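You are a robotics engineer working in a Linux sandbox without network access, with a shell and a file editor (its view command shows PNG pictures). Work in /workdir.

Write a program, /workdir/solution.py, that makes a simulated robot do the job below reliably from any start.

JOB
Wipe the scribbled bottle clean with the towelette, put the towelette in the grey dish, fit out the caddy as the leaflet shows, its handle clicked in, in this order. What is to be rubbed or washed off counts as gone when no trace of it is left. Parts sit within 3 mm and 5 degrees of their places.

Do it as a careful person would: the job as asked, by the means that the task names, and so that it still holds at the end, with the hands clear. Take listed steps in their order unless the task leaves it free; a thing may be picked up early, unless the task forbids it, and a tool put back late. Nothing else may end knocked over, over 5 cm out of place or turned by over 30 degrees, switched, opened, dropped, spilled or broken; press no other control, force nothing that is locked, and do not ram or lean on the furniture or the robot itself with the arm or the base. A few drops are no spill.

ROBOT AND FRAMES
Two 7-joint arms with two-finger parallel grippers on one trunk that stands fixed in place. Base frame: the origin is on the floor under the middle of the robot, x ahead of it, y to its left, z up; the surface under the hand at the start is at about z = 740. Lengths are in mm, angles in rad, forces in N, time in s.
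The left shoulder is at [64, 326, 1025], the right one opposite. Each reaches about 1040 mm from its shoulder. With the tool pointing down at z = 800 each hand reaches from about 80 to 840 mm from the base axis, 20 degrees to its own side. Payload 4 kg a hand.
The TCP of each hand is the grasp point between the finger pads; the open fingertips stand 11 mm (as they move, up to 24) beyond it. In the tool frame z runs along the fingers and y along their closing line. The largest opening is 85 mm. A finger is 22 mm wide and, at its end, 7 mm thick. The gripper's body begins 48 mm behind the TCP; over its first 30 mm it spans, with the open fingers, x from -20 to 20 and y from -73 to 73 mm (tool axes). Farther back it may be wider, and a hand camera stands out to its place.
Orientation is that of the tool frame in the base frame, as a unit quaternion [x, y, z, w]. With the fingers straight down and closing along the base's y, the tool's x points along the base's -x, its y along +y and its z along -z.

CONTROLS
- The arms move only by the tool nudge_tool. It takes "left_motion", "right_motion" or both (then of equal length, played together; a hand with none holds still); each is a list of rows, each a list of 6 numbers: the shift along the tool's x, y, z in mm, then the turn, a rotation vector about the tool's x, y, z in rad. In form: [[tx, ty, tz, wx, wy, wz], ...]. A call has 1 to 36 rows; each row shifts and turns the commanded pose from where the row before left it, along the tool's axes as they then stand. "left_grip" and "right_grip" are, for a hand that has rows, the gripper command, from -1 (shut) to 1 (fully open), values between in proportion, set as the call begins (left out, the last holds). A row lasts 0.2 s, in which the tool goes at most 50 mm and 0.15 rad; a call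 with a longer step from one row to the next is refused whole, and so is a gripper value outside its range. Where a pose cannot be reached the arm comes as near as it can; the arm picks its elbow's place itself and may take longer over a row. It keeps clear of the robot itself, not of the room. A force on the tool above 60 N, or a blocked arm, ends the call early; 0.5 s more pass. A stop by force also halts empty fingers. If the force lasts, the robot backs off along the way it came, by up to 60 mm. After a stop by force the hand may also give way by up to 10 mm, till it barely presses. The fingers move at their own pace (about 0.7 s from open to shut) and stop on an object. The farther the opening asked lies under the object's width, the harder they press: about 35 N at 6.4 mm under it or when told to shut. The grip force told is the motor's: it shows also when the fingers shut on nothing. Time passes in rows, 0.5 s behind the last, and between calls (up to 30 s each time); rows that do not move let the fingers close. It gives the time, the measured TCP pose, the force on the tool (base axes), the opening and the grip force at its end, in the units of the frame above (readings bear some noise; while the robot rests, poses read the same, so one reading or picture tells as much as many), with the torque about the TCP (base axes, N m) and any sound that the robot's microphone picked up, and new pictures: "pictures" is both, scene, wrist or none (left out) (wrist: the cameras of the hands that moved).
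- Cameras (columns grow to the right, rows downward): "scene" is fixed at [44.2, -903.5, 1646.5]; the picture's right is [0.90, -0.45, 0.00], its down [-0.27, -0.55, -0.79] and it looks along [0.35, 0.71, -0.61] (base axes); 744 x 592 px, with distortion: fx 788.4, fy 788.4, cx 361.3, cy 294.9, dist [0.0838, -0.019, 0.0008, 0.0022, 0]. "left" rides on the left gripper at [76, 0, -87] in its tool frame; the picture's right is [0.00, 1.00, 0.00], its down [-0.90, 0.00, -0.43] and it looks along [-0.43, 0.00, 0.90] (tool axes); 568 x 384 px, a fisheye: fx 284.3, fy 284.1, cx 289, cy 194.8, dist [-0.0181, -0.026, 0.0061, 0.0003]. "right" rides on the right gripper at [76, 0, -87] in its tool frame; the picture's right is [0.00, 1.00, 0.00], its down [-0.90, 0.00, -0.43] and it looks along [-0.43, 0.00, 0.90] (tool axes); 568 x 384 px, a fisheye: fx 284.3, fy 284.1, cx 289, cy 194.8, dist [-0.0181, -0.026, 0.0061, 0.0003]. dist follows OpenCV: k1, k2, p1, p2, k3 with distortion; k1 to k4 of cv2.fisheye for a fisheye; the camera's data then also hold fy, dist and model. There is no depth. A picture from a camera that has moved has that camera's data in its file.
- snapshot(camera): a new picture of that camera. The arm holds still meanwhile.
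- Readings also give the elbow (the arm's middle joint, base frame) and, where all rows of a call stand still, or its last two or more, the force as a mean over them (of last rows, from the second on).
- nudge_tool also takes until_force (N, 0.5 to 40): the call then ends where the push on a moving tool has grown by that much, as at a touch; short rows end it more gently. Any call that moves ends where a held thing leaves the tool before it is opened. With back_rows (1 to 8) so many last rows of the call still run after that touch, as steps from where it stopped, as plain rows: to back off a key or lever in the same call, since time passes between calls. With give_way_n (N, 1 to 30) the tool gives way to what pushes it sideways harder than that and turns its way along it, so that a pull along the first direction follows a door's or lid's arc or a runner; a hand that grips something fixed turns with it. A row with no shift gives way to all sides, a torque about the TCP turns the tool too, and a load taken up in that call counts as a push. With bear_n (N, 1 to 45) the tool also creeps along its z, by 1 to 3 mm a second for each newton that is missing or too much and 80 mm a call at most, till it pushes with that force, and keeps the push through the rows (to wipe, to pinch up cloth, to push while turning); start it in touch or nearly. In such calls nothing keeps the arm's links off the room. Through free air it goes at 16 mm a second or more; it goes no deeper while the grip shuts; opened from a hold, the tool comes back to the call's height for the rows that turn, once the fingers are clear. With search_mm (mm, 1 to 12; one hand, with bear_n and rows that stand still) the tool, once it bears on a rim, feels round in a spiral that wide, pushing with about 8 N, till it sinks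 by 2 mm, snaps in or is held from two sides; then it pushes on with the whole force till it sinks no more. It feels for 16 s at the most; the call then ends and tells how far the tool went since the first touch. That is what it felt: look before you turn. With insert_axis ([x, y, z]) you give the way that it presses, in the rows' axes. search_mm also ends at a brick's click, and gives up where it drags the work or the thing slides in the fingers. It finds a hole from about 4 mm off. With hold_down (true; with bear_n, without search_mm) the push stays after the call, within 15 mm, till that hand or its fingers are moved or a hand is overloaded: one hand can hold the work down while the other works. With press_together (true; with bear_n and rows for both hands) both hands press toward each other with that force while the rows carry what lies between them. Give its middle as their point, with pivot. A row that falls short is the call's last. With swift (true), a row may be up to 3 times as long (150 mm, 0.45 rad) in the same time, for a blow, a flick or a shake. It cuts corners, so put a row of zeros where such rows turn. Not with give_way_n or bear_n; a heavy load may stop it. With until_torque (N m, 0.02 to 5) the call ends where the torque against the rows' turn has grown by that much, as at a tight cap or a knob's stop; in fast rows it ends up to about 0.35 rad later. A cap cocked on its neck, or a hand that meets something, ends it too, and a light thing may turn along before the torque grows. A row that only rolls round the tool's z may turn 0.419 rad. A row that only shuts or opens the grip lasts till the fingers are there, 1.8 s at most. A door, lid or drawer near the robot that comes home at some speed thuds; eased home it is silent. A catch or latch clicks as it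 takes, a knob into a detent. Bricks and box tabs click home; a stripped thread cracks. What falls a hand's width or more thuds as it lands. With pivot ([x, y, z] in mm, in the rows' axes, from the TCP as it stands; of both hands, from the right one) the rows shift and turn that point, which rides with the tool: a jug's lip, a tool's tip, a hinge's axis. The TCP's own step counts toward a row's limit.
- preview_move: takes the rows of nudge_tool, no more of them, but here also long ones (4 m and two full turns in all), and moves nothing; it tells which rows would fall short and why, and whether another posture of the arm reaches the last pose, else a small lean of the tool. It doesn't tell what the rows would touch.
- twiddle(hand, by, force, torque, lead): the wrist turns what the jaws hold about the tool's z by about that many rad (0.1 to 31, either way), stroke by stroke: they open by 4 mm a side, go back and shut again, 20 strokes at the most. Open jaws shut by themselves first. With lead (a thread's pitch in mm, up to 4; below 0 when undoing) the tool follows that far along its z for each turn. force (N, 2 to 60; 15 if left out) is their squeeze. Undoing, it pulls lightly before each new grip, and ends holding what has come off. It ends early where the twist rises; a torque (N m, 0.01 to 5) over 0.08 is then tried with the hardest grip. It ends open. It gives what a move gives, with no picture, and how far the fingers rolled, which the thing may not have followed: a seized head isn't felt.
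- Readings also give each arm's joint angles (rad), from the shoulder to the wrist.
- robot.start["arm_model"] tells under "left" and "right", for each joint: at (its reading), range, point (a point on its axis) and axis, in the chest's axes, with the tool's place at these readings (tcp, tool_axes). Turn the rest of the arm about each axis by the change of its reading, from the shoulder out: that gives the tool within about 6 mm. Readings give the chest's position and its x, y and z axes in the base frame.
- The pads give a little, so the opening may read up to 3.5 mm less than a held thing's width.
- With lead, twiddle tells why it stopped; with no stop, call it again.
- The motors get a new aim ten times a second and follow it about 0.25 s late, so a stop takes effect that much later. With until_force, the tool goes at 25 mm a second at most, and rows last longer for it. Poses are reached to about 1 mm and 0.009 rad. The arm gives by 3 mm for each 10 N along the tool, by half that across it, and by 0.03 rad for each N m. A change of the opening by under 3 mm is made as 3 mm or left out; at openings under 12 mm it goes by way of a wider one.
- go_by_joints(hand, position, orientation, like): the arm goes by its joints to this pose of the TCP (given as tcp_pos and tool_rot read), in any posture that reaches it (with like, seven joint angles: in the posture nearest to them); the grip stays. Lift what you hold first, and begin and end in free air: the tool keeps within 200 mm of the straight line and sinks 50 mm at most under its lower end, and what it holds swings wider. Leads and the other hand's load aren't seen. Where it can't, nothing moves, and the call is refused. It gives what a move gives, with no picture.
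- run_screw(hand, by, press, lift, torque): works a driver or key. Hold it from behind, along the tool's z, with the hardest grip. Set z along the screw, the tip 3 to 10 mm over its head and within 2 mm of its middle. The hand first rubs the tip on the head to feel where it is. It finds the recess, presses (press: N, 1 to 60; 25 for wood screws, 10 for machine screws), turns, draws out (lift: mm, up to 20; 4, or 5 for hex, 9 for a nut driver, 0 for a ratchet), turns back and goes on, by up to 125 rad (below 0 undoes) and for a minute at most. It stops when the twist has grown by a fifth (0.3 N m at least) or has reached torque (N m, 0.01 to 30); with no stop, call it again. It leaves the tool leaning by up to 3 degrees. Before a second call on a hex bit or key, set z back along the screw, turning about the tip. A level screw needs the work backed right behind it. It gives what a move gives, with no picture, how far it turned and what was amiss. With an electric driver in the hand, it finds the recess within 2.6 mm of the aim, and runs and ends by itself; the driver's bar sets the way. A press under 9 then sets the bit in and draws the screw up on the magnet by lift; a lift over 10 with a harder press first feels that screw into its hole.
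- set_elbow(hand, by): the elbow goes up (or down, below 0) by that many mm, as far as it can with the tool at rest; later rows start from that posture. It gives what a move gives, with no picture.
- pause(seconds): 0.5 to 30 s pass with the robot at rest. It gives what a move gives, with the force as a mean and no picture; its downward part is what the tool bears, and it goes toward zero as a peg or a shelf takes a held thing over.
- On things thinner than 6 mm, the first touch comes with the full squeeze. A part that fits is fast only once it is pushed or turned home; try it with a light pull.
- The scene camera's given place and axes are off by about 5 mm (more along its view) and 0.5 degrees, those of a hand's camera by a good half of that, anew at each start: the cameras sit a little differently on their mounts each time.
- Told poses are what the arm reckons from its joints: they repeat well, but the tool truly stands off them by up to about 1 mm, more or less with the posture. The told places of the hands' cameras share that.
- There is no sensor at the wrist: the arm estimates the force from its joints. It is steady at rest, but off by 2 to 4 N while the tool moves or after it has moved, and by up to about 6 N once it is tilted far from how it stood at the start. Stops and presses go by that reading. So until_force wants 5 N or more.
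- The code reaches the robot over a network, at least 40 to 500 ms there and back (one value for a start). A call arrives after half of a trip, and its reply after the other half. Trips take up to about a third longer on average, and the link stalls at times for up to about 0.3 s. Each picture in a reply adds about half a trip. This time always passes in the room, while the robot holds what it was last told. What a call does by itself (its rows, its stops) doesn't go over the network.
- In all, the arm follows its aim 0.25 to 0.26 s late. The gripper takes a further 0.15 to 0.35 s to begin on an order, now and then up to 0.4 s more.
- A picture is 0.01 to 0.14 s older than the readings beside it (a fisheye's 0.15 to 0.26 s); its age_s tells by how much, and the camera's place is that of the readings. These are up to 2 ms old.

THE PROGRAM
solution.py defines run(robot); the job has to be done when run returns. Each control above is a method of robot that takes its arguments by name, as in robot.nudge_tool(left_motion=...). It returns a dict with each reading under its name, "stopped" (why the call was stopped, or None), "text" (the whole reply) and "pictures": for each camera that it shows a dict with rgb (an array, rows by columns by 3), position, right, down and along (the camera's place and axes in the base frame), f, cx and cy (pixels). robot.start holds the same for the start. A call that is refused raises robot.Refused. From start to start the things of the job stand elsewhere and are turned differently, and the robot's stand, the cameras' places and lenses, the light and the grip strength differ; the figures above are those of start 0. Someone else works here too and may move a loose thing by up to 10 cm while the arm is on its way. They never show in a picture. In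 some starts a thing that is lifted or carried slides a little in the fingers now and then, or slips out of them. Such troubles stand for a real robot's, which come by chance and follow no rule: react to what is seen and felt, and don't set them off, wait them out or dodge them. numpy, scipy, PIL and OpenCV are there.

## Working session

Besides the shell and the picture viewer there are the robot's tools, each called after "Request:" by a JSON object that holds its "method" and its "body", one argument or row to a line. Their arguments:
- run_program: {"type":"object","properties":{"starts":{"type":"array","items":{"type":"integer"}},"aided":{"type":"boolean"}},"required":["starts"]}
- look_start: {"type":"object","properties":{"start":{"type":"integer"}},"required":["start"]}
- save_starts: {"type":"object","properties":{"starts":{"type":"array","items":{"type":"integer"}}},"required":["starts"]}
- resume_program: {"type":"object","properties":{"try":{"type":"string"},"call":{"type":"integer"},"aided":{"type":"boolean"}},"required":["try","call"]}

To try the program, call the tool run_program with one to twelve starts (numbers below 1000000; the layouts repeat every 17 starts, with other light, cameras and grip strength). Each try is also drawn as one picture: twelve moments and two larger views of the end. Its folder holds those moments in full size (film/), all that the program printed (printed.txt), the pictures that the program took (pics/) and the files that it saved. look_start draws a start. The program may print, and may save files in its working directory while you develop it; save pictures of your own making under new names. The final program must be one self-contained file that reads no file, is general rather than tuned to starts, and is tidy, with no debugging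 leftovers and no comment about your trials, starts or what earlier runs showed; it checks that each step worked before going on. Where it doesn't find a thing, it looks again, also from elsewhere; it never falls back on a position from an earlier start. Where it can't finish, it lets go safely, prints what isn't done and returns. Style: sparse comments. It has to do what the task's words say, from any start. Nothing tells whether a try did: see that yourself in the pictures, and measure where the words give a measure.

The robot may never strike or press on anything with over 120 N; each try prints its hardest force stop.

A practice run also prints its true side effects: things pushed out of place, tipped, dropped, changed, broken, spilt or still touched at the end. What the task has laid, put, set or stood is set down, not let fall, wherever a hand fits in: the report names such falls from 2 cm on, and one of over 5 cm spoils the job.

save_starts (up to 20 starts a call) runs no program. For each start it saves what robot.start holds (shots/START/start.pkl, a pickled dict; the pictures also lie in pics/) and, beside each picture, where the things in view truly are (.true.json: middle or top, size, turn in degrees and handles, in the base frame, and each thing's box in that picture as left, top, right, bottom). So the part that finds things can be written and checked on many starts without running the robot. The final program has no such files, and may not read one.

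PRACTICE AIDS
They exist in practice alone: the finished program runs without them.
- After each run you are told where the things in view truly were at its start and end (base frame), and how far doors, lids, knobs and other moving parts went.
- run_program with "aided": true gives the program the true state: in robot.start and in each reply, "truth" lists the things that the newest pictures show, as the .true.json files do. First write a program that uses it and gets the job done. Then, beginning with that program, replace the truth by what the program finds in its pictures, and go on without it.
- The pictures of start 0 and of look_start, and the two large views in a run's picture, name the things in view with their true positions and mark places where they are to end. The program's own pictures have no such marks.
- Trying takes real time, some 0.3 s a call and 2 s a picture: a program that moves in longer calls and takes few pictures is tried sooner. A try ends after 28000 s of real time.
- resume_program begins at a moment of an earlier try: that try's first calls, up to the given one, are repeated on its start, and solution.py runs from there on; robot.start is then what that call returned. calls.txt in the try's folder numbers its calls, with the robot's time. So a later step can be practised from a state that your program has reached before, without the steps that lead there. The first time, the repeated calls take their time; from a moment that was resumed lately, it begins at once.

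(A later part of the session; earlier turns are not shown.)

View /tmp/a.png

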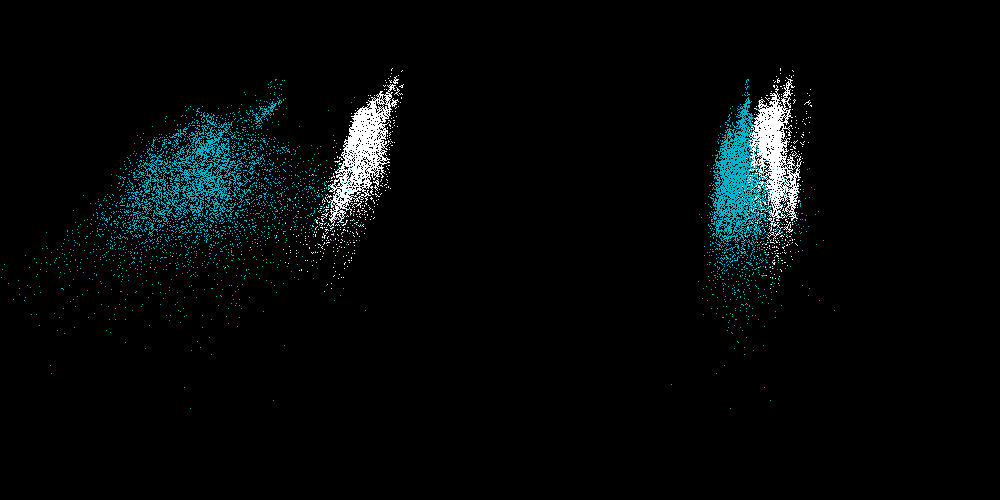

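```bash
cd /workdir/dev; ls -la . src t; wc -l src/*.py; cat src/00_geom.py src/10_motion.py
```

```text
.:
total 120
drwxr-xr-x 4 agent agent 4096 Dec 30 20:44 .
drwxr-xr-x 8 agent agent 4096 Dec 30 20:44 ..
-rw-r--r-- 1 agent agent 2928 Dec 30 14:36 aid.py
-rw-r--r-- 1 agent agent 1646 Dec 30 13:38 base.py
-rwxr-xr-x 1 agent agent  275 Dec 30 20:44 build.sh
-rw-r--r-- 1 agent agent 5554 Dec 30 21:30 devlog.py
-rw-r--r-- 1 agent agent 1053 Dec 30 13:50 e1.py
-rw-r--r-- 1 agent agent 5794 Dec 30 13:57 e2.py
-rw-r--r-- 1 agent agent 7098 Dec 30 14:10 e3.py
-rw-r--r-- 1 agent agent 7994 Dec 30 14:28 e4.py
-rw-r--r-- 1 agent agent 4525 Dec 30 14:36 e5.py
-rw-r--r-- 1 agent agent   58 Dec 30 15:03 e6.py
-rw-r--r-- 1 agent agent  168 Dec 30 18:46 ed.py
-rw-r--r-- 1 agent agent 1401 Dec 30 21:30 hook.py
-rw-r--r-- 1 agent agent 4866 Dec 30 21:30 lab.py
-rw-r--r-- 1 agent agent 1313 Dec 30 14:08 logs.py
-rw-r--r-- 1 agent agent  606 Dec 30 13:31 mont.py
-rw-r--r-- 1 agent agent   53 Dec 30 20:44 nowipe.py
-rw-r--r-- 1 agent agent 1057 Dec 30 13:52 ortho.py
-rw-r--r-- 1 agent agent  577 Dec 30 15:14 showclass.py
drwxr-xr-x 2 agent agent 4096 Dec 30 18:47 src
drwxr-xr-x 2 agent agent 4096 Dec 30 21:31 t
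-rw-r--r-- 1 agent agent 4839 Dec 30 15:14 train.py

src:
total 152
drwxr-xr-x 2 agent agent  4096 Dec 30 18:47 .
drwxr-xr-x 4 agent agent  4096 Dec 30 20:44 ..
-rw-r--r-- 1 agent agent  4026 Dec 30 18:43 00_geom.py
-rw-r--r-- 1 agent agent 15713 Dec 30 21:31 10_motion.py
-rw-r--r-- 1 agent agent 11042 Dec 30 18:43 20_things.py
-rw-r--r-- 1 agent agent  5603 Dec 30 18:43 22_grasps.py
-rw-r--r-- 1 agent agent  2107 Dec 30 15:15 25_palette.py
-rw-r--r-- 1 agent agent  7091 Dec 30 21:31 30_vision.py
-rw-r--r-- 1 agent agent 18330 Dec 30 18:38 35_finding.py
-rw-r--r-- 1 agent agent 15036 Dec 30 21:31 40_cell.py
-rw-r--r-- 1 agent agent 11311 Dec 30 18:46 50_plan.py
-rw-r--r-- 1 agent agent  8224 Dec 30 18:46 55_handling.py
-rw-r--r-- 1 agent agent 13199 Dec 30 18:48 60_wiping.py
-rw-r--r-- 1 agent agent 10154 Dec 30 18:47 70_fitting.py
-rw-r--r-- 1 agent agent  2369 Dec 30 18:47 80_main.py

t:
total 44
drwxr-xr-x 2 agent agent 4096 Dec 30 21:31 .
drwxr-xr-x 4 agent agent 4096 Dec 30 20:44 ..
-rw-r--r-- 1 agent agent 1543 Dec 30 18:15 find.py
-rw-r--r-- 1 agent agent  460 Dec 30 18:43 g.py
-rw-r--r-- 1 agent agent  888 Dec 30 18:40 oil.py
-rw-r--r-- 1 agent agent 1632 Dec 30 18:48 plan.py
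-rw-r--r-- 1 agent agent  676 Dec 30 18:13 s.py
-rw-r--r-- 1 agent agent 1570 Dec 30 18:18 shape.py
-rw-r--r-- 1 agent agent  809 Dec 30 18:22 shape2.py
-rw-r--r-- 1 agent agent 1301 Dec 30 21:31 tint.py
-rw-r--r-- 1 agent agent 1808 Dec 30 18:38 v.py
   153 src/00_geom.py
   329 src/10_motion.py
   226 src/20_things.py
   105 src/22_grasps.py
    30 src/25_palette.py
   154 src/30_vision.py
   324 src/35_finding.py
   298 src/40_cell.py
   226 src/50_plan.py
   193 src/55_handling.py
   265 src/60_wiping.py
   208 src/70_fitting.py
    71 src/80_main.py
  2582 total
"""Wipes the scribbled bottle, puts the towelette away and fits out the toiletry caddy."""
import copy
import math

import cv2
import numpy as np
from scipy import ndimage
from scipy.sparse.csgraph import dijkstra
from scipy.spatial import ConvexHull, KDTree
from scipy.spatial.transform import Rotation

TABLE = 740.0
UP = np.array([0.0, 0.0, 1.0])
DOWN = np.diag([-1.0, 1.0, -1.0, 1.0])


class Trouble(Exception):
    """A step did not work; it may be tried again."""


class NoWay(Trouble):
    """There is no free way for an arm."""


class GiveUp(Exception):
    """The job cannot be finished."""


# ---------------------------------------------------------------- geometry

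def unit(v):
    v = np.asarray(v, float)
    return v / np.maximum(np.linalg.norm(v, axis=-1, keepdims=True), 1e-12)


def wrap(angle, period=2 * math.pi):
    return (angle + period / 2) % period - period / 2


def shift(x, y=None, z=None):
    T = np.eye(4)
    T[:3, 3] = x if y is None else (x, y, z)
    return T


def turn(x, y=None, z=None):
    T = np.eye(4)
    T[:3, :3] = cv2.Rodrigues(np.array(x if y is None else (x, y, z), float))[0]
    return T


def upright(x, y, z, yaw):
    return shift(x, y, z) @ turn(0, 0, yaw)


def frame(point, x, z):
    T = shift(point)
    T[:3, :3] = np.c_[x, np.cross(z, x), z]
    return T


def stacked(rotations, points):
    poses = np.tile(np.eye(4), (len(points), 1, 1))
    poses[:, :3, :3], poses[:, :3, 3] = rotations.as_matrix(), points
    return poses


def inverse(T):
    out = np.eye(4)
    out[:3, :3] = T[:3, :3].T
    out[:3, 3] = -T[:3, :3].T @ T[:3, 3]
    return out


def carry(T, points):
    """Points carried by a pose, or by each of a stack of poses."""
    points = np.asarray(points, float)
    if T.ndim == 2:
        return points @ T[:3, :3].T + T[:3, 3]
    return points @ T[:, :3, :3].transpose(0, 2, 1) + T[:, None, :3, 3]


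def rotvec(T):
    return Rotation.from_matrix(T[..., :3, :3]).as_rotvec()


def gap(A, B):
    """Distance and angle between two poses."""
    D = inverse(A) @ B
    return np.linalg.norm(D[:3, 3]), np.linalg.norm(rotvec(D))


def raised(T, dz):
    return shift(0, 0, dz) @ T


def turned_in_place(T, vector):
    return shift(T[:3, 3]) @ turn(vector) @ shift(-T[:3, 3]) @ T


def between(A, B, t):
    out = A @ turn(t * rotvec(inverse(A) @ B))
    out[:3, 3] = A[:3, 3] + t * (B[:3, 3] - A[:3, 3])
    return out


def lean_and_yaw(T):
    """Splits an orientation into a yaw and, after it, a turn about a level axis."""
    axis = np.cross(UP, T[:3, 2])
    lean = unit(axis) * math.atan2(np.linalg.norm(axis), T[2, 2])
    rest = turn(-lean) @ T
    return lean, math.atan2(rest[1, 0], rest[0, 0])


def yaw_of(T):
    return lean_and_yaw(T)[1]


def tilt_of(T):
    return math.acos(np.clip(T[2, 2], -1, 1))


def heading(angle):
    return np.array([math.cos(angle), math.sin(angle), 0.0])


def hanging(point, yaw, lean=(0, 0, 0)):
    """A tool pose: fingers down, turned by yaw, then leant."""
    return shift(point) @ turn(lean) @ turn(0, 0, yaw) @ DOWN


def box_distance(points, box):
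    """Signed distance to a box (middle, half sizes, radius of its upright edges)."""
    middle, half, radius = box
    q = np.abs(points - middle) - half
    flat = q[..., :2] + radius
    side = np.linalg.norm(np.maximum(flat, 0), axis=-1) + np.minimum(flat.max(-1), 0) - radius
    top = q[..., 2]
    return np.hypot(np.maximum(side, 0), np.maximum(top, 0)) + np.minimum(np.maximum(side, top), 0)


def ball_gaps(balls, others):
    """The gap between each ball and the nearest of the others; both come as middles and radii."""
    (points, radii), (middles, sizes) = balls, others
    squares = (points ** 2).sum(1)[:, None] + (middles ** 2).sum(1) - 2 * points @ middles.T
    return (np.sqrt(np.maximum(squares, 0)) - sizes).min(1) - radii


def block(x, y, z, radius=0.0):
    """A box from its ranges along the three axes."""
    low, high = np.array([x, y, z], float).T
    return (low + high) / 2, (high - low) / 2, radius


# ---------------------------------------------------------------- the arms

UPPER_ARM, FOREARM, HAND_LENGTH = 420.8, 314.5, 309.5
FULL_OPENING = 85.3
ROW_MM, ROW_RAD = 47.0, 0.142


def tip_reach(opening):
    """How far the fingertips stand beyond the TCP."""
    return math.sqrt(57.15 ** 2 - (opening / 2 - 5.1) ** 2) - 32.0


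def hand_balls(opening):
    """Balls (x, y, z, radius) that fill the gripper, its camera and the wrist."""
    w, tip = opening / 2, tip_reach(opening)
    knuckle = np.array([w + 23, tip - 49])
    crank = np.array([np.interp(opening, (0, 38, 85), v) for v in ((55, 61, 62), (-63, -71, -85))])
    finger = [(x, w + 3.5, tip - 3.5, 3.5) for x in (-7.5, 0, 7.5)]
    finger += [(x, w + 6.5, tip - s, 6.5) for x in (-5, 5) for s in (12, 20, 28, 36)]
    finger += [(x, *(knuckle + t * (crank - knuckle)), 8.5) for x in (-4, 4) for t in (0, .33, .66, 1)]
    finger += [(x, w + 9 + t * (4 - w), tip - 46 - t * (tip + 38), 8) for x in (-10, 10) for t in (0, .3, .6)]
    finger += [(0, 12, -63, 15), (0, 22, -84, 20), (0, 24, -116, 14), (21, 12, -116, 14), (-21, 12, -116, 14),
               (62, 28, -157, 22)]
    middle = [(82, 0, -99, 20), (52, 0, -116, 11), (62, 0, -157, 22), (-42, 0, -98, 21), (0, 0, -135, 39),
              (0, 0, -172, 41), (0, 0, -212, 41), (0, 0, -255, 46), (0, 0, -305, 55)]
    finger = np.array(finger)
    return np.vstack([finger, finger * (1, -1, 1, 1), middle])


def limb_balls(shoulder, elbow, wrist):
    steps = np.linspace(0, 1, 6)[:-1, None]
    points = np.concatenate([a[..., None, :] + steps * (b - a)[..., None, :]
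                             for a, b in ((np.broadcast_to(shoulder, elbow.shape), elbow), (elbow, wrist))], -2)
    return points, np.full(points.shape[-2], 58.0)


def posture(shoulder, poses):
    """Wrist, elbow (raised), reach, wrist bend and wrist roll for a stack of tool poses."""
    z = poses[:, :3, 2]
    wrist = poses[:, :3, 3] - HAND_LENGTH * z
    reach = np.linalg.norm(wrist - shoulder, axis=1)
    out = (wrist - shoulder) / reach[:, None]
    span = np.minimum(reach, UPPER_ARM + FOREARM - 0.1)
    along = (UPPER_ARM ** 2 - FOREARM ** 2 + span ** 2) / (2 * span)
    height = np.sqrt(np.maximum(UPPER_ARM ** 2 - along ** 2, 0))
    elbow = shoulder + along[:, None] * out + height[:, None] * unit(UP - out * out[:, 2:])
    fore = np.einsum('ni,nij->nj', unit(wrist - elbow), poses[:, :3, :3])
    return wrist, elbow, reach, np.arccos(np.clip(fore[:, 2], -1, 1)), np.arctan2(fore[:, 1], fore[:, 0])


def resampled(keys, speed=1.0):
    """One pose a row along a chain of poses, eased in and out."""
    lengths = [max(d / ROW_MM, a / ROW_RAD) for d, a in (gap(A, B) for A, B in zip(keys, keys[1:]))]
    marks = np.concatenate([[0], np.cumsum(lengths)])
    steps = []
    while sum(steps) < marks[-1] or not steps:
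        n = len(steps) + 1
        steps = [min(speed, 0.3 * (min(i, n - 1 - i) + 1)) for i in range(n)]
    poses = []
    for s in np.cumsum(steps) * marks[-1] / sum(steps):
        i = min(np.searchsorted(marks, s, side='right') - 1, len(lengths) - 1)
        poses.append(between(keys[i], keys[i + 1], min((s - marks[i]) / max(lengths[i], 1e-9), 1.0)))
    return poses


def state_of(T):
    """A tool pose as position, yaw and the lean in the yawed frame."""
    lean, yaw = lean_and_yaw(T @ DOWN)
    return np.array([*T[:3, 3], yaw, *carry(turn(0, 0, -yaw), lean)[:2]])


def poses_of(states):
    spins = Rotation.from_rotvec(states[:, 3:4] * UP) * Rotation.from_rotvec(np.c_[states[:, 4:], np.zeros(len(states))])
    return stacked(spins, states[:, :3]) @ DOWN


class Hand:
    """One arm: readings, moves, and the search for free ways."""

    def __init__(self, cell, side):
        self.cell, self.side = cell, side
        start = cell.robot.start
        foot = start['arm_model'][side]['point'][0]
        self.shoulder = np.array(start['chest position']) + (foot[0], foot[1], 0)
        self.sign = 1 if side == 'left' else -1
        self.aim = self.at
        self.load = None
        self.grasp = None
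        self.hold = None
        self.pinch = 0.0
        self.busy = False
        self.astray = False

    def reading(self, name):
        return self.cell.reply[f'{self.side}_{name}']

    @property
    def at(self):
        T = shift(self.reading('tcp_pos'))
        T[:3, :3] = Rotation.from_quat(self.reading('tool_rot')).as_matrix()
        return T

    @property
    def opening(self):
        return self.reading('opening')

    @property
    def force(self):
        return np.array(self.reading('wrist_force'))

    @property
    def other(self):
        return self.cell.right if self.side == 'left' else self.cell.left

    def bearing(self, point):
        return math.atan2(point[1] - self.shoulder[1], point[0] - self.shoulder[0])

    def send(self, poses, width=None, **options):
        """Runs one row for each pose. Returns why it stopped, if it did."""
        for first in range(0, len(poses), 36):
            rows = []
            for T in poses[first:first + 36]:
                step = inverse(self.aim) @ T
                rows.append([round(float(v), 5) for v in (*step[:3, 3], *rotvec(step))])
                self.aim = T
            order = {f'{self.side}_motion': rows}
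            if width is not None:
                order[f'{self.side}_grip'] = float(np.clip(2 * width / FULL_OPENING - 1, -1, 1))
            reply = self.cell.call('nudge_tool', **order, **options)
            why = reply['stopped'] or ('out of reach' in reply['text'] and 'out of reach')
            distance, angle = gap(self.aim, self.at)
            if why or distance > 2.2 or angle > 0.02:
                self.aim = self.at
            if why:
                return why
        return None

    def line(self, *keys, speed=1.0, **options):
        """Goes straight from pose to pose, slowing down at each."""
        legs = zip((self.aim, *keys), keys)
        return self.send([T for leg in legs for T in resampled(leg, speed)], **options)

    def move(self, *keys, **options):
        why = self.line(*keys, **options)
        if why:
            raise Trouble(f'the {self.side} hand was stopped: {why}')

    def grip(self, width):
        self.send([self.aim], width)

    def settle(self, goal, mm=0.7, rad=0.005, tries=4):
        """Corrects the pose until the reading is that near to the goal."""
        for _ in range(tries):
            distance, angle = gap(self.at, goal)
            if distance <= mm and angle <= rad:
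                return
            self.aim = between(self.aim, self.at, 0.5) if distance > 1.2 or angle > 0.009 else self.aim
            self.line(goal)

    def holding(self):
        """Whether the load is still between the fingers."""
        if self.reading('finger_force') < 8:
            self.send([self.aim] * 4)
        return self.opening > 0.45 * self.pinch

    def insist(self):
        if not self.holding():
            raise Trouble(f'the {self.load.name} has slipped out of the {self.side} hand')

    def mind_elbow(self):
        sag = posture(self.shoulder, self.at[None])[1][0, 2] - self.reading('elbow')[2]
        if sag > 50:
            self.cell.call('set_elbow', hand=self.side, by=float(sag))

    def raise_elbow(self, goal):
        """Goes to a pose by the joints, into the posture that the planning assumes."""
        _, _, _, bend, roll = posture(self.shoulder, goal[None])
        like = [-self.sign * self.bearing(goal[:3, 3]), 0.3, 0.0, 1.4, 0.0, bend[0], -self.sign * roll[0]]
        self.cell.call('go_by_joints', hand=self.side, position=goal[:3, 3].tolist(),
                       orientation=Rotation.from_matrix(goal[:3, :3]).as_quat().tolist(),
                       like=[float(v) for v in like])
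        self.aim = goal if gap(goal, self.at)[0] < 3 else self.at

    def balls(self, loaded=True):
        """Middles and radii of balls that fill this arm and its load as they stand."""
        T, hand = self.at, self.outline(self.opening, self.load if loaded else None, self.grasp)
        limb, radii = limb_balls(self.shoulder, np.array(self.reading('elbow')), carry(T, (0, 0, -HAND_LENGTH)))
        return np.vstack([carry(T, hand[:, :3]), limb]), np.concatenate([hand[:, 3], radii])

    @staticmethod
    def outline(opening, load=None, grasp=None):
        balls = hand_balls(opening)
        if load is None:
            return balls
        return np.vstack([balls, np.c_[carry(inverse(grasp), load.balls[:, :3]), load.balls[:, 3]]])

    def slack(self, poses):
        """How far each pose is from the arm's limits; below 0 it is beyond them."""
        _, _, reach, bend, roll = posture(self.shoulder, poses)
        return np.min([(729 - reach) / 100, (reach - 290) / 100, 1.97 - bend, bend - 0.3, 2.85 - np.abs(roll)], 0)

    def swept(self, poses, opening, load=None, grasp=None):
        """Middles and radii of balls that fill this arm and its load at all of the poses."""
        balls = self.outline(opening, load, grasp)
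        wrist, elbow = posture(self.shoulder, poses)[:2]
        limb, limb_radii = limb_balls(self.shoulder, elbow, wrist)
        points = np.concatenate([carry(poses, balls[:, :3]), limb[:, 3:]], 1)
        return points.reshape(-1, 3), np.tile(np.concatenate([balls[:, 3], limb_radii[3:]]), len(poses))

    def room(self, poses, opening, load=None, grasp=None, ignore=(), apart=25.0):
        """The free distance round the arm, and its load, at each pose. The other arm counts as so much nearer."""
        balls = self.swept(poses, opening, load, grasp)
        free = np.minimum(self.cell.distance(*balls, (load, self.load, self.other.load, *ignore)), 80.0)
        if apart is not None:
            free = np.minimum(free, ball_gaps(balls, self.other.balls(self.other.load not in (load, *ignore))) - apart)
        return free.reshape(len(poses), -1).min(1)

    def unwound(self, states):
        """The states with their yaws on the branch on which the wrist's roll stays within its range."""
        states = np.array(states)
        wrist, _, _, _, roll = posture(self.shoulder, poses_of(states))
        level = np.arctan2(*(wrist - self.shoulder).T[1::-1]) + math.pi + roll
        states[:, 3] = level + wrap(states[:, 3] - level)
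        return states

    def waypoints(self, a, b, count):
        """States to go by: over both ends at several heights, and scattered along the way."""
        rng = np.random.default_rng(count)
        states = [np.r_[p[:2], z, q[3:]] for p in (a, b) for q in (a, b)
                  for z in (p[2] + 25, *np.arange(min(a[2], b[2]) + 45, 1150, 45)) if z > p[2]]
        hub = self.shoulder + (390, -self.sign * 130, 0)
        share, turned, leant, drawn, rise = rng.random((5, count, 1))
        points = a[:3] + share * (b[:3] - a[:3]) + rng.normal(size=(count, 3)) * (90, 90, 0)
        points += drawn ** 3 * (hub - points) + rise ** 3 * (1150 - points[:, 2:]) * UP
        turns = a[3:] + turned * (b[3:] - a[3:])
        turns[:, 1:] *= np.clip(3 * leant - 1, 0, 1)
        turns[count // 2:] += rng.normal(size=(count - count // 2, 3)) * (0.6, 0.25, 0.25)
        return self.unwound(np.vstack([*states, np.c_[points, turns]]))

    def route(self, start, goal, opening, load=None, grasp=None, margin=14.0, apart=25.0):
        """The legs of a short free way within reach, low if something is carried, or None."""
        a, b = self.unwound([state_of(start), state_of(goal)])
        tight = self.room(np.array([start, goal]), opening, load, grasp, apart=apart) - 1.5
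        least = min(0.0, self.slack(np.array([start, goal])).min() - 0.02)

        def passable(poses):
            away = np.linalg.norm(poses[:, None, :3, 3] - (a[:3], b[:3]), axis=-1)
            wanted = np.minimum((tight + 0.12 * away).min(1), margin)
            return self.room(poses, opening, load, grasp, apart=apart) >= wanted

        def leg(p, q):
            n = math.ceil(max(np.linalg.norm(q[:3] - p[:3]) / 16, np.linalg.norm(q[3:] - p[3:]) / 0.09, 1))
            poses = poses_of(np.linspace(p, q, n + 1))
            if self.slack(poses).min() < least or np.abs(np.diff(posture(self.shoulder, poses)[4])).max() > 1:
                return None
            return poses if passable(poses[n // 8::max(n // 4, 1)]).all() and passable(poses).all() else None

        direct = leg(a, np.r_[b[:3], a[3] + wrap(b[3] - a[3]), b[4:]])
        if direct is not None:
            return [direct]
        for count in (70, 260):
            states = self.waypoints(a, b, count)
            states = states[self.slack(poses_of(states)) >= least]
            states = np.vstack([a, b, states[passable(poses_of(states))] if len(states) else states])
            length = np.linalg.norm(states[:, None, :3] - states[:, :3], axis=-1) / ROW_MM
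            angle = np.linalg.norm(states[:, None, 3:] - states[:, 3:], axis=-1) / ROW_RAD
            height = np.maximum(states[:, 2] - min(a[2], b[2]), 0) * (load is not None) / 160
            cost = (np.maximum(length, angle) + 0.3 * length) * (1 + height + height[:, None]) + 1.5
            legs = {}
            while len(legs) < 3 * count:
                total, before = dijkstra(cost, indices=0, return_predecessors=True)
                chain = [1]
                if not np.isfinite(total[chain[0]]):
                    break
                while chain[0]:
                    chain.insert(0, before[chain[0]])
                steps = list(zip(chain, chain[1:]))
                for i, j in steps:
                    if (i, j) not in legs:
                        legs[i, j] = leg(states[i], states[j])
                    if legs[i, j] is None:
                        cost[i, j] = cost[j, i] = 0
                        break
                else:
                    return [legs[step] for step in steps]
        return None

    def travel(self, goal, width=None, speed=1.0, margin=14.0):
        """Goes to a pose along a free way; the other arm makes room unless it is at work."""
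        burden = max(self.opening, width or 0), self.load, self.grasp
        apart = 0.0 if self.other.busy else 25.0
        can_yield = not (self.other.busy or self.other.parked)
        cramped = self.room(goal[None], *burden)[0] < min(margin, self.room(goal[None], *burden, apart=None)[0])
        way = None if cramped and can_yield else self.route(self.aim, goal, *burden, margin, apart)
        if way is None and can_yield:
            self.other.park()
            way = self.route(self.aim, goal, *burden, margin, apart)
        if way is None:
            raise NoWay(f'no free way for the {self.side} hand')
        self.follow(way, width, speed)

    def follow(self, way, width=None, speed=1.0):
        why = self.send([T for leg in way for T in resampled(leg, speed)], width)
        if why:
            raise Trouble(f'the {self.side} hand was stopped: {why}')

    @property
    def rest(self):
        return hanging(self.shoulder + (370, self.sign * 130, 45), -self.sign * 1.6)

    @property
    def parked(self):
        return np.linalg.norm(self.at[:3, 3] - self.rest[:3, 3]) < 30

    def park(self):
        if self.parked:
            return
        point = self.rest[:3, 3]
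        roll = posture(self.shoulder, self.aim[None])[4][0]
        goals = [hanging(point, self.bearing(point) + math.pi + float(np.clip(roll, -2, 2)))]
        if self.load is not None:
            goals.insert(0, shift(point - self.aim[:3, 3]) @ self.aim)
        for goal in goals:
            way = self.slack(goal[None])[0] > 0 and self.route(self.aim, goal, self.opening, self.load, self.grasp)
            if way:
                return self.follow(way)
        raise NoWay(f'the {self.side} hand cannot get out of the way')
```

```bash
cd /workdir/dev; cat src/20_things.py src/22_grasps.py src/25_palette.py
```

```text
# ---------------------------------------------------------------- the things

WOOD, PALE, TEAL, PURPLE, YELLOW, BROWN, GREEN, CREAM, PINK, BLUE, SKY, DARK, FLOOR, PRINT = range(14)
FLIP = turn(0, 0, math.pi)

# How far a pose may be off: shifts along x, y, z and turns about them.
STANDING = np.array([20, 20, 0.3, 0.003, 0.003, 0.5])
IN_SLOT = np.array([3, 2, 0.3, 0.06, 0.003, 0.03])
IN_CADDY = np.array([5, 5, 2, 0.04, 0.04, 0.15])
IN_HAND = np.array([2, 0.4, 3, 0.012, 0.05, 0.035])
LOOSE = np.array([12, 12, 12, 0.25, 0.25, 0.25])


def loft(*sections, x=0.0):
    """Rings round the z axis from rows (z, half x, half y, corner x, corner y, colour of the band after it)."""
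    angles = (np.arange(24) + 0.5) * math.pi / 12
    way = np.c_[np.cos(angles), np.sin(angles)]
    rings = [np.c_[np.sign(way) * (hx - rx, hy - ry) + way * (rx, ry) * 1.005 + (x, 0), np.full(24, z)]
             for z, hx, hy, rx, ry, _ in sections]
    return np.array(rings), np.array([[s[-1]] * 24 for s in sections[:-1]])


def solid(*sections, roundness=(1, 1), x=0.0):
    """A closed loft from rows (z, half x, half y, colour)."""
    (low, _, _, first), (high, _, _, last) = sections[0], sections[-1]
    rows = ((low, 0.01, 0.01, first), *sections, (high, 0.01, 0.01, last))
    return loft(*[(z, hx, hy, roundness[0] * hx, roundness[1] * hy, colour) for z, hx, hy, colour in rows], x=x)


def tray(hx, hy, corner, height, wall, floor, colour, draft=0.0):
    rows = ((0, draft), (height, 0), (height, wall), (floor, wall + draft))
    walls = [(z, hx - d, hy - d, corner - d / 2, corner - d / 2, colour) for z, d in rows]
    return loft((0, *[0.01] * 4, colour), *walls, (floor, *[0.01] * 4, colour))


def tray_boxes(hx, hy, height, wall, floor):
    sides = [block((-hx + 3, hx - 3), sorted((s * hy, s * (hy - wall))), (0, height)) for s in (1, -1)]
    ends = [block(sorted((s * hx, s * (hx - wall))), (-hy + 3, hy - 3), (0, height)) for s in (1, -1)]
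    return [*sides, *ends, block((-hx + 3, hx - 3), (-hy + 3, hy - 3), (0, floor))]


def pipe(path):
    """A round bar in the xz plane from rows (x, z, direction, radius, colour)."""
    angles = np.arange(16)[:, None] * math.pi / 8
    rings = [(x, 0, z) + r * (np.cos(angles) * (math.sin(a), 0, -math.cos(a)) + np.sin(angles) * (0, 1, 0))
             for x, z, a, r, _ in path]
    return np.array(rings), np.array([[row[-1]] * 16 for row in path[:-1]])


def column(hx, hy, z0, z1, radius=None):
    return block((-hx, hx), (-hy, hy), (z0, z1), min(hx, hy) if radius is None else radius)


class Thing:
    """A rigid thing: boxes for keeping clear of it, and a coloured surface for finding it."""

    def __init__(self, name, boxes, parts, samples=170):
        self.name, self.boxes = name, boxes
        self.pose = None
        self.since = 0
        self.play = STANDING
        self.doubted = False
        self.front_known = False
        self.grasps = []
        self.rests = [np.eye(4)]
        self.round = False
        self.colour = WOOD
        self.parts = parts
        low, high = np.min([m - h for m, h, _ in boxes], 0), np.max([m + h for m, h, _ in boxes], 0)
        self.middle, self.half = (low + high) / 2, (high - low) / 2
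        self.balls = np.vstack([self.filling(*box) for box in boxes])
        if parts:
            self.mesh(parts, samples)

    @staticmethod
    def filling(middle, half, _):
        radius = min(half.min(), 11.0)
        axes = [np.linspace(radius - h, h - radius, 1 + math.ceil((h - radius) / 9)) for h in half]
        grid = np.stack(np.meshgrid(*axes), -1).reshape(-1, 3)
        return np.c_[grid + middle, np.full(len(grid), radius)]

    def mesh(self, parts, samples):
        quads, edges = [], []
        for rings, colours in parts:
            ahead = np.roll(rings, -1, 1)
            a, b, c, d = rings[:-1], ahead[:-1], ahead[1:], rings[1:]
            cross = np.cross(c - a, d - b) / 2
            face = np.dstack([unit(cross), colours])
            quads.append(np.dstack([a, b, c, d, face, np.linalg.norm(cross, axis=-1)]).reshape(-1, 17))
            edges.append(np.dstack([a, d, face, np.roll(face, 1, 1)]).reshape(-1, 14))
            edges.append(np.dstack([c[:-1], d[:-1], face[1:], face[:-1]]).reshape(-1, 14))
        quads, edges = np.vstack(quads), np.vstack(edges)
        areas = np.cumsum(quads[:, 16])
        quads = quads[np.searchsorted(areas, (np.arange(samples) + 0.5) * areas[-1] / samples)]
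        u, v = (np.arange(samples)[:, None] * (0.7549, 0.5698) % 1).T[..., None]
        a, b, c, d = quads[:, :12].reshape(-1, 4, 3).transpose(1, 0, 2)
        self.points = (a + u * (b - a)) * (1 - v) + (d + u * (c - d)) * v
        self.normals, self.colours = quads[:, 12:15], quads[:, 15].astype(int)
        self.colour = np.bincount(self.colours).argmax()
        self.patch = areas[-1] / samples
        lengths = np.linalg.norm(edges[:, 3:6] - edges[:, :3], axis=1)
        bent = (np.abs(edges[:, 6:10] - edges[:, 10:]).max(1) > 0.01) & (lengths > 0.3)
        counts = np.ceil(lengths / 6).astype(int) * bent
        shares = np.concatenate([(np.arange(n) + 0.5) / n for n in counts if n])[:, None]
        edges = np.repeat(edges, counts, 0)
        run = edges[:, 3:6] - edges[:, :3]
        self.edge_points = edges[:, :3] + shares * run
        self.edge_runs = run / np.repeat(counts, counts)[:, None]
        self.edge_faces = edges[:, 6:].reshape(-1, 2, 4)

    def distance(self, points):
        return np.min([box_distance(points, box) for box in self.boxes], 0)

    @property
    def centre(self):
        return carry(self.pose, self.middle)

    @property
    def pivot(self):
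        """A level frame under the thing's middle."""
        low = carry(self.pose, self.edge_points)[:, 2].min()
        return upright(*self.centre[:2], low, yaw_of(self.pose))

    def moved(self, pose, since, play):
        self.pose, self.since, self.play, self.doubted = pose, since, play, False


def bottle(name, boxes, parts, round_=False):
    thing = Thing(name, boxes, parts)
    thing.round = round_
    hy = thing.half[1]
    thing.rests += [shift(0, 0, hy) @ turn(s * math.pi / 2, 0, 0) for s in (1, -1)]
    return thing


def make_bottles():
    squarish = (0.62, 0.95)
    conditioner = bottle('conditioner bottle', [column(27, 16, 0, 106, 11), column(14, 14, 106, 132)], [
        solid((0, 26, 15, PURPLE), (2, 27, 16, PURPLE), (95, 27, 16, PURPLE), (101, 25.6, 15.6, PURPLE),
              (105.5, 22, 15, PURPLE), (108, 16, 14, PURPLE), roundness=squarish),
        solid((108, 13.8, 13.8, DARK), (130, 13.8, 13.8, DARK), (132, 12.3, 12.3, DARK))])
    rings, colours = solid((0, 17.6, 17.6, GREEN), (2, 19, 19, GREEN), (39, 19, 19, GREEN), (73, 19, 19, GREEN),
                           (98, 19, 19, GREEN), (103, 17, 17, GREEN), (106, 11.5, 11.5, CREAM),
                           (128, 11.5, 11.5, CREAM))
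    colours[3, 14:21] = CREAM
    oil = bottle('hair oil', [column(19, 19, 0, 104), column(11.5, 11.5, 104, 128)], [(rings, colours)], True)
    foam = bottle('bath foam', [column(28, 16, 0, 100, 11), column(25, 15, 100, 126, 11)], [
        solid((0, 27, 15, YELLOW), (2, 28, 16, YELLOW), (90, 28, 16, YELLOW), (100.5, 25.5, 15, BROWN),
              (124, 23.2, 14.3, BROWN), (126, 21.7, 13, BROWN), roundness=squarish)])
    tube = bottle('hand cream', [column(16.5, 16.5, 0, 20), column(21, 16, 20, 65), column(23.5, 10, 65, 95),
                                 column(25, 5, 95, 120)], [
        solid((0, 16.3, 16.3, PALE), (17, 16.3, 16.3, PINK), (45, 18, 14.5, PINK), (80, 21.5, 8.8, PINK),
              (120, 24.3, 1.2, PINK))])
    deodorant = bottle('deodorant', [column(25, 15, 0, 112, 13)], [
        solid((0, 23.5, 13.5, BLUE), (3, 25, 15, BLUE), (90, 25, 15, BLUE), (104, 23.5, 14.4, BLUE),
              (112, 21.5, 13, BLUE))])
    talc = bottle('talc', [column(22, 22, 0, 114)], [
        solid((0, 20.5, 20.5, PALE), (3, 22, 22, PALE), (90, 22, 22, PALE), (96, 20, 20, SKY),
              (112, 20, 20, SKY), (114, 18.6, 18.6, SKY))], True)
    return conditioner, oil, foam, tube, deodorant, talc


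def make_divider(name, half):
    thin = (0.002, 0.1)
    thing = Thing(name, [column(half, 1.5, 0, 56, 0), column(19, 1.5, 56, 76, 0)],
                  [solid((0, half, 1.5, PALE), (56, half, 1.5, PALE), roundness=thin),
                   solid((56, 20, 1.5, PALE), (76, 17, 1.5, PALE), roundness=thin)])
    thing.rests = [shift(0, 0, 1.5) @ turn(math.pi / 2, 0, 0)]
    return thing


def make_handle():
    up, arch = math.pi / 2, np.linspace(0, math.pi / 2, 7)
    side = [(124.5, 0, up, 0.1, TEAL), (124.5, 0, up, 3, TEAL), (124.5, 18, up, 3.7, TEAL), (124.5, 18, up, 6, TEAL),
            *[(84.5 + 40 * math.cos(a), 90 + 40 * math.sin(a), up + a, 6, TEAL) for a in arch],
            (50, 130, 2 * up, 6, PALE), (50, 130, 2 * up, 8.4, PALE)]
    back = [(-x, z, 4 * up - a, r, before[-1]) for (x, z, a, r, _), before in zip(side, side[:1] + side)][::-1]
    boxes = [block((-52, 52), (-8.9, 8.9), (121, 139)), block((-102, 102), (-6.5, 6.5), (123, 136.5))]
    for s in (1, -1):
        boxes += [block(sorted((s * a, s * b)), (-r, r), z, r) for a, b, r, z in (
            (118, 131, 6.5, (18, 106)), (120.8, 128.2, 3.7, (0, 18)), (112, 126, 6.5, (106, 120)),
            (101, 117, 6.5, (117, 131)))]
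    thing = Thing('handle', boxes, [pipe(side + back)], 220)
    thing.rests = [shift(0, 0, 5.5) @ turn(math.pi / 2 - 0.026, 0, 0)]
    return thing


def make_caddy():
    lugs = [solid((38, 7.1, 7.1, TEAL), (70, 7.1, 7.1, TEAL), x=x) for x in (-124.5, 124.5)]
    boxes = [block((x - 7, x + 7), (-7, 7), (38, 70), 7) for x in (-124.5, 124.5)]
    return Thing('caddy', tray_boxes(117.5, 73, 70, 3.3, 3.8) + boxes,
                 [tray(117.2, 73.1, 11, 70, 3.3, 3.8, TEAL, 0.8), *lugs], 260)


def make_dish():
    return Thing('dish', tray_boxes(95, 72.5, 22, 4, 3), [tray(94.4, 72.2, 14, 22, 3, 3, PALE, 2.3)])


def make_stand():
    return Thing('stand', [column(136, 75, 0, 24, 8)], [])


def make_kit(places):
    """The parts that wait in the stand, as one thing."""
    parts = [(carry(place, rings), colours) for thing, place in places.items() for rings, colours in thing.parts]
    parts = [(np.maximum(rings, (-np.inf, -np.inf, 24)), colours) for rings, colours in parts]
    return Thing('stand', [column(131, 68, 24, 145, 0)], parts, 500)


def make_towelette():
    return Thing('towelette', [column(63, 63, 0, 6, 0)],
                 [solid((0, 62, 62, PALE), (4, 62, 62, PALE), roundness=(0.1, 0.1))])


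def make_bundle():
    """The towelette as it hangs from the fingers."""
    return Thing('bundle', [column(62, 45, 0, 30, 20), column(55, 25, 30, 60, 10)], [])


def make_leaflet():
    rings, colours = solid((0, 210, 0.5, PRINT), (307, 210, 0.5, PRINT), roundness=(0.002, 0.1))
    sheet = carry(shift(0, -96, 0) @ turn(-0.53, 0, 0), rings)
    steps = [block((-210, 210), (-96 + 15.5 * i, 96), (26.5 * i, 26.5 * (i + 1))) for i in range(10)]
    return Thing('leaflet', steps, [(sheet, colours)], 500)


# ---------------------------------------------------------------- grasps

SEAT, CARRY, WIPE = 'seat', 'carry', 'wipe'


class Grasp:
    """A tool pose in a thing's frame, with the thing's width between the pads and the job that it is fit for."""

    def __init__(self, thing, pose, cost, role=SEAT, spare=14.0):
        self.pose, self.cost, self.role = pose, cost, role
        cloud = carry(inverse(pose), np.vstack([thing.edge_points + s * thing.edge_runs for s in (-0.3, 0, 0.3)]))
        self.width = 30.0
        for _ in range(2):
            tip = tip_reach(self.width)
            pinched = cloud[(np.abs(cloud[:, 0]) < 11) & (np.abs(cloud[:, 2] - tip + 18.5) < 18.5)]
            self.width = min(2 * np.abs(pinched[:, 1]).max(initial=0), 80.0)
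        self.opening = min(self.width + spare, FULL_OPENING)
        swept = cloud[(np.abs(cloud[:, 0]) < 25) & (np.abs(cloud[:, 1]) < self.opening / 2 + 15)]
        self.run_in = float(np.clip(tip - swept[:, 2].min(initial=0) + 30, 65, 95))
        self.sound = 2 < self.width < 78
        self.failures = 0
        for opening, back in ((self.width, 0), (self.opening, 0), (self.opening, 20), (self.opening, 40)):
            balls = hand_balls(opening)
            balls = balls[balls[:, 2] < tip - (42 if opening == self.width else -9)]
            gaps = KDTree(cloud).query(balls[:, :3] - (0, 0, back))[0] - balls[:, 3]
            self.sound = self.sound and gaps.min() > 0.5


def from_above(z, spin, pitch, roll=0.0, x=0.0):
    return shift(x, 0, z) @ turn(roll, 0, 0) @ turn(0, 0, spin) @ turn(0, pitch, 0) @ DOWN


def bottle_grasps(thing, height, cap=None):
    """From above or aslant at the given height of the TCP, lower down for a lying bottle, and by the cap."""
    spins = np.arange(0, 2 * math.pi, math.pi / (8 if thing.round else 2))
    pitches = np.array([0, 0.2, -0.2, 0.4, -0.4, 0.6, -0.6, 0.8, -0.8])
    for spin in spins:
        across = 0.0 if thing.round else 0.7 * abs(math.sin(spin))
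        for pitch in pitches:
            yield Grasp(thing, from_above(height - 12 * abs(math.sin(pitch)), spin, pitch), across + abs(pitch))
        wide, thick = thing.half[:2] if across > 0.3 else thing.half[1::-1]
        for pitch, share in ((0.8, 1.4), (1.0, 1.4), (1.3, 1.4), (1.57, 1.4), (1.3, 1), (1.57, 1), (1.9, 1), (2.2, 1)):
            beyond = tip_reach(2 * wide) + (11 * abs(math.cos(pitch)) - min(thick, 20) + 4) / math.sin(pitch)
            for side in (1, -1):
                pose = from_above(share * thing.half[2], spin, side * pitch) @ shift(0, 0, -max(beyond, 0))
                yield Grasp(thing, pose, across + pitch, CARRY)
    for spin in np.arange(0, 2 * math.pi, math.pi / 6) if cap else ():
        for pitch in pitches:
            z = cap + 25.5 * math.cos(pitch) + 11 * abs(math.sin(pitch))
            yield Grasp(thing, from_above(z, spin, pitch), 0.8 + 1.3 * abs(pitch))


def wiping_grasps(thing):
    """Across the width of the shoulders, with the hand's camera over the front."""
    for lean in (0.26, 0.42, 0.1):
        pose = from_above(98, math.pi / 2, 0, lean)
        yield Grasp(thing, pose, 0.5 + 3 * abs(lean - 0.26), WIPE)


def divider_grasps(thing):
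    """By the edges of the tab, by the faces, and across the plate when it lies flat."""
    length = thing.half[0]
    for side in (1, -1):
        for pitch in (0, 0.15, -0.15, 0.3, -0.3, 0.45, -0.45, 0.6, -0.6):
            pose = from_above(59.5, side * math.pi / 2, pitch) @ shift(0, 0, -tip_reach(39))
            yield Grasp(thing, pose, abs(pitch))
        spin = (1 - side) * math.pi / 2
        for pitch in (0, 0.35, -0.35):
            yield Grasp(thing, from_above(74, spin, pitch), 1 + abs(pitch))
        for x in (length - 20, 20 - length):
            for z, pitch in ((56, 0), (44, math.copysign(0.8, x)), (28, math.copysign(1.57, x)), (0, math.pi)):
                yield Grasp(thing, from_above(z, spin, pitch, x=x), 2, CARRY)
        for x in sorted({0, 56, -56, length - 14, 14 - length}):
            for roll in (math.pi / 2, -math.pi / 2):
                for depth in (1.0, 8.0):
                    pose = from_above(28 if x else 38, spin, 0, x=x)
                    pose = turned_in_place(pose, (roll, 0, 0)) @ shift(0, 0, depth - tip_reach(56 if x else 76))
                    yield Grasp(thing, pose, 1.5 + abs(x) / 200 - depth / 20, CARRY, 10)


def handle_grasps(thing):
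    """Round the sleeve from any side, and by the bar next to it."""
    for spin in (0, math.pi):
        for roll in (0, 0.2, -0.2, 0.4, -0.4, 0.6, -0.6):
            for pitch in (0, 0.25, -0.25):
                pose = from_above(130, spin, pitch, roll) @ shift(0, 0, -8)
                yield Grasp(thing, pose, abs(roll) + 1.5 * abs(pitch), spare=18)
        for roll in (1.0, -1.0, 1.3, -1.3, 1.57, -1.57, 1.9, -1.9):
            for x in (0, 38, -38, 68, -68):
                for depth in (7.5, 15):
                    pose = from_above(130, spin, 0, roll, x) @ shift(0, 0, depth - tip_reach(18))
                    yield Grasp(thing, pose, 1.5 + abs(x) / 100 - depth / 30, CARRY)


def grasps_of(thing):
    tops = {'conditioner bottle': (108, 108.5), 'hair oil': (107, 106.5), 'bath foam': (119,), 'hand cream': (114,),
            'deodorant': (105,), 'talc': (104,)}
    if thing.name in tops:
        grasps = list(bottle_grasps(thing, *tops[thing.name]))
        grasps += wiping_grasps(thing) if thing.name == 'conditioner bottle' else []
    else:
        grasps = handle_grasps(thing) if thing.name == 'handle' else divider_grasps(thing)
    return [grasp for grasp in grasps if grasp.sound]


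# Colour classes as mixtures: class, weight, mean features, root of the inverse covariance.
PALETTE = [
    (WOOD, 3.78, 4.495, 0.277, 0.548, 6.91, 0.50, 1.29, 38.34, -26.35, 20.04),
    (WOOD, 0.97, 4.689, 0.217, 0.401, 5.02, 2.57, 2.50, 31.81, -16.39, 17.60),
    (WOOD, 0.25, 4.286, 0.221, 0.448, 4.49, 1.22, 1.93, 23.55, -23.88, 18.72),
    (PALE, 0.49, 5.193, -0.004, 0.084, 7.79, 1.68, 0.65, 37.15, -31.79, 27.67),
    (PALE, 0.64, 4.883, -0.054, 0.035, 5.79, -2.16, -0.03, 39.59, -19.31, 29.57),
    (PALE, 1.37, 4.584, 0.049, 0.166, 3.95, 1.35, 1.60, 25.59, -24.48, 27.16),
    (TEAL, 0.60, 4.391, -0.506, 0.032, 4.62, -1.56, 0.23, 5.66, -5.74, 21.28),
    (TEAL, 1.40, 4.602, -0.664, -0.017, 4.19, -1.83, 0.30, 10.58, -6.14, 27.66),
    (PURPLE, 0.24, 3.840, 0.231, -0.243, 2.76, 0.24, -0.40, 6.97, 6.30, 7.02),
    (PURPLE, 0.76, 3.785, 0.498, -0.391, 4.78, 2.82, 1.63, 13.09, 12.04, 7.37),
    (YELLOW, 0.96, 4.097, 0.196, 1.212, 4.87, 1.92, 2.35, 32.54, -9.22, 10.23),
    (YELLOW, 0.04, 3.831, 0.101, 0.465, 3.40, -4.41, -1.45, 17.34, -20.46, 7.52),
    (BROWN, 0.12, 3.869, 0.311, 0.534, 5.47, 2.46, 0.40, 26.43, -8.52, 11.83),
    (BROWN, 0.48, 4.348, 0.250, 0.341, 4.10, 5.53, 2.14, 31.74, -29.27, 23.28),
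    (GREEN, 0.65, 3.818, -0.444, 0.614, 4.52, 2.09, 3.41, 13.98, -6.34, 18.72),
    (GREEN, 0.35, 4.013, -0.260, 0.576, 4.94, 1.07, 3.90, 8.31, -2.81, 14.19),
    (CREAM, 0.30, 4.952, 0.028, 0.210, 3.84, 0.75, 3.11, 28.46, -15.11, 29.36),
    (PINK, 0.86, 4.478, 0.349, 0.183, 5.23, 1.30, 2.88, 31.59, -7.56, 26.06),
    (PINK, 0.14, 4.421, 0.274, 0.169, 4.98, 0.01, 0.71, 25.84, -11.17, 22.40),
    (BLUE, 0.75, 4.042, -0.334, -0.379, 4.21, 0.76, 0.66, 10.45, -8.05, 22.51),
    (BLUE, 0.25, 4.237, -0.095, -0.234, 3.38, 0.71, -1.47, 11.47, -13.15, 17.40),
    (SKY, 0.40, 5.008, -0.159, -0.035, 5.26, -0.30, 0.40, 31.09, -18.09, 32.81),
    (DARK, 0.39, 3.551, -0.029, 0.051, 3.21, -0.36, 0.35, 24.40, -9.90, 21.09),
    (DARK, 0.31, 4.024, -0.144, 0.172, 3.05, -1.54, 2.17, 18.66, -5.35, 23.42),
    (FLOOR, 0.30, 4.641, 0.018, 0.302, 5.49, -1.11, -0.31, 40.80, -23.47, 27.45),
]
```

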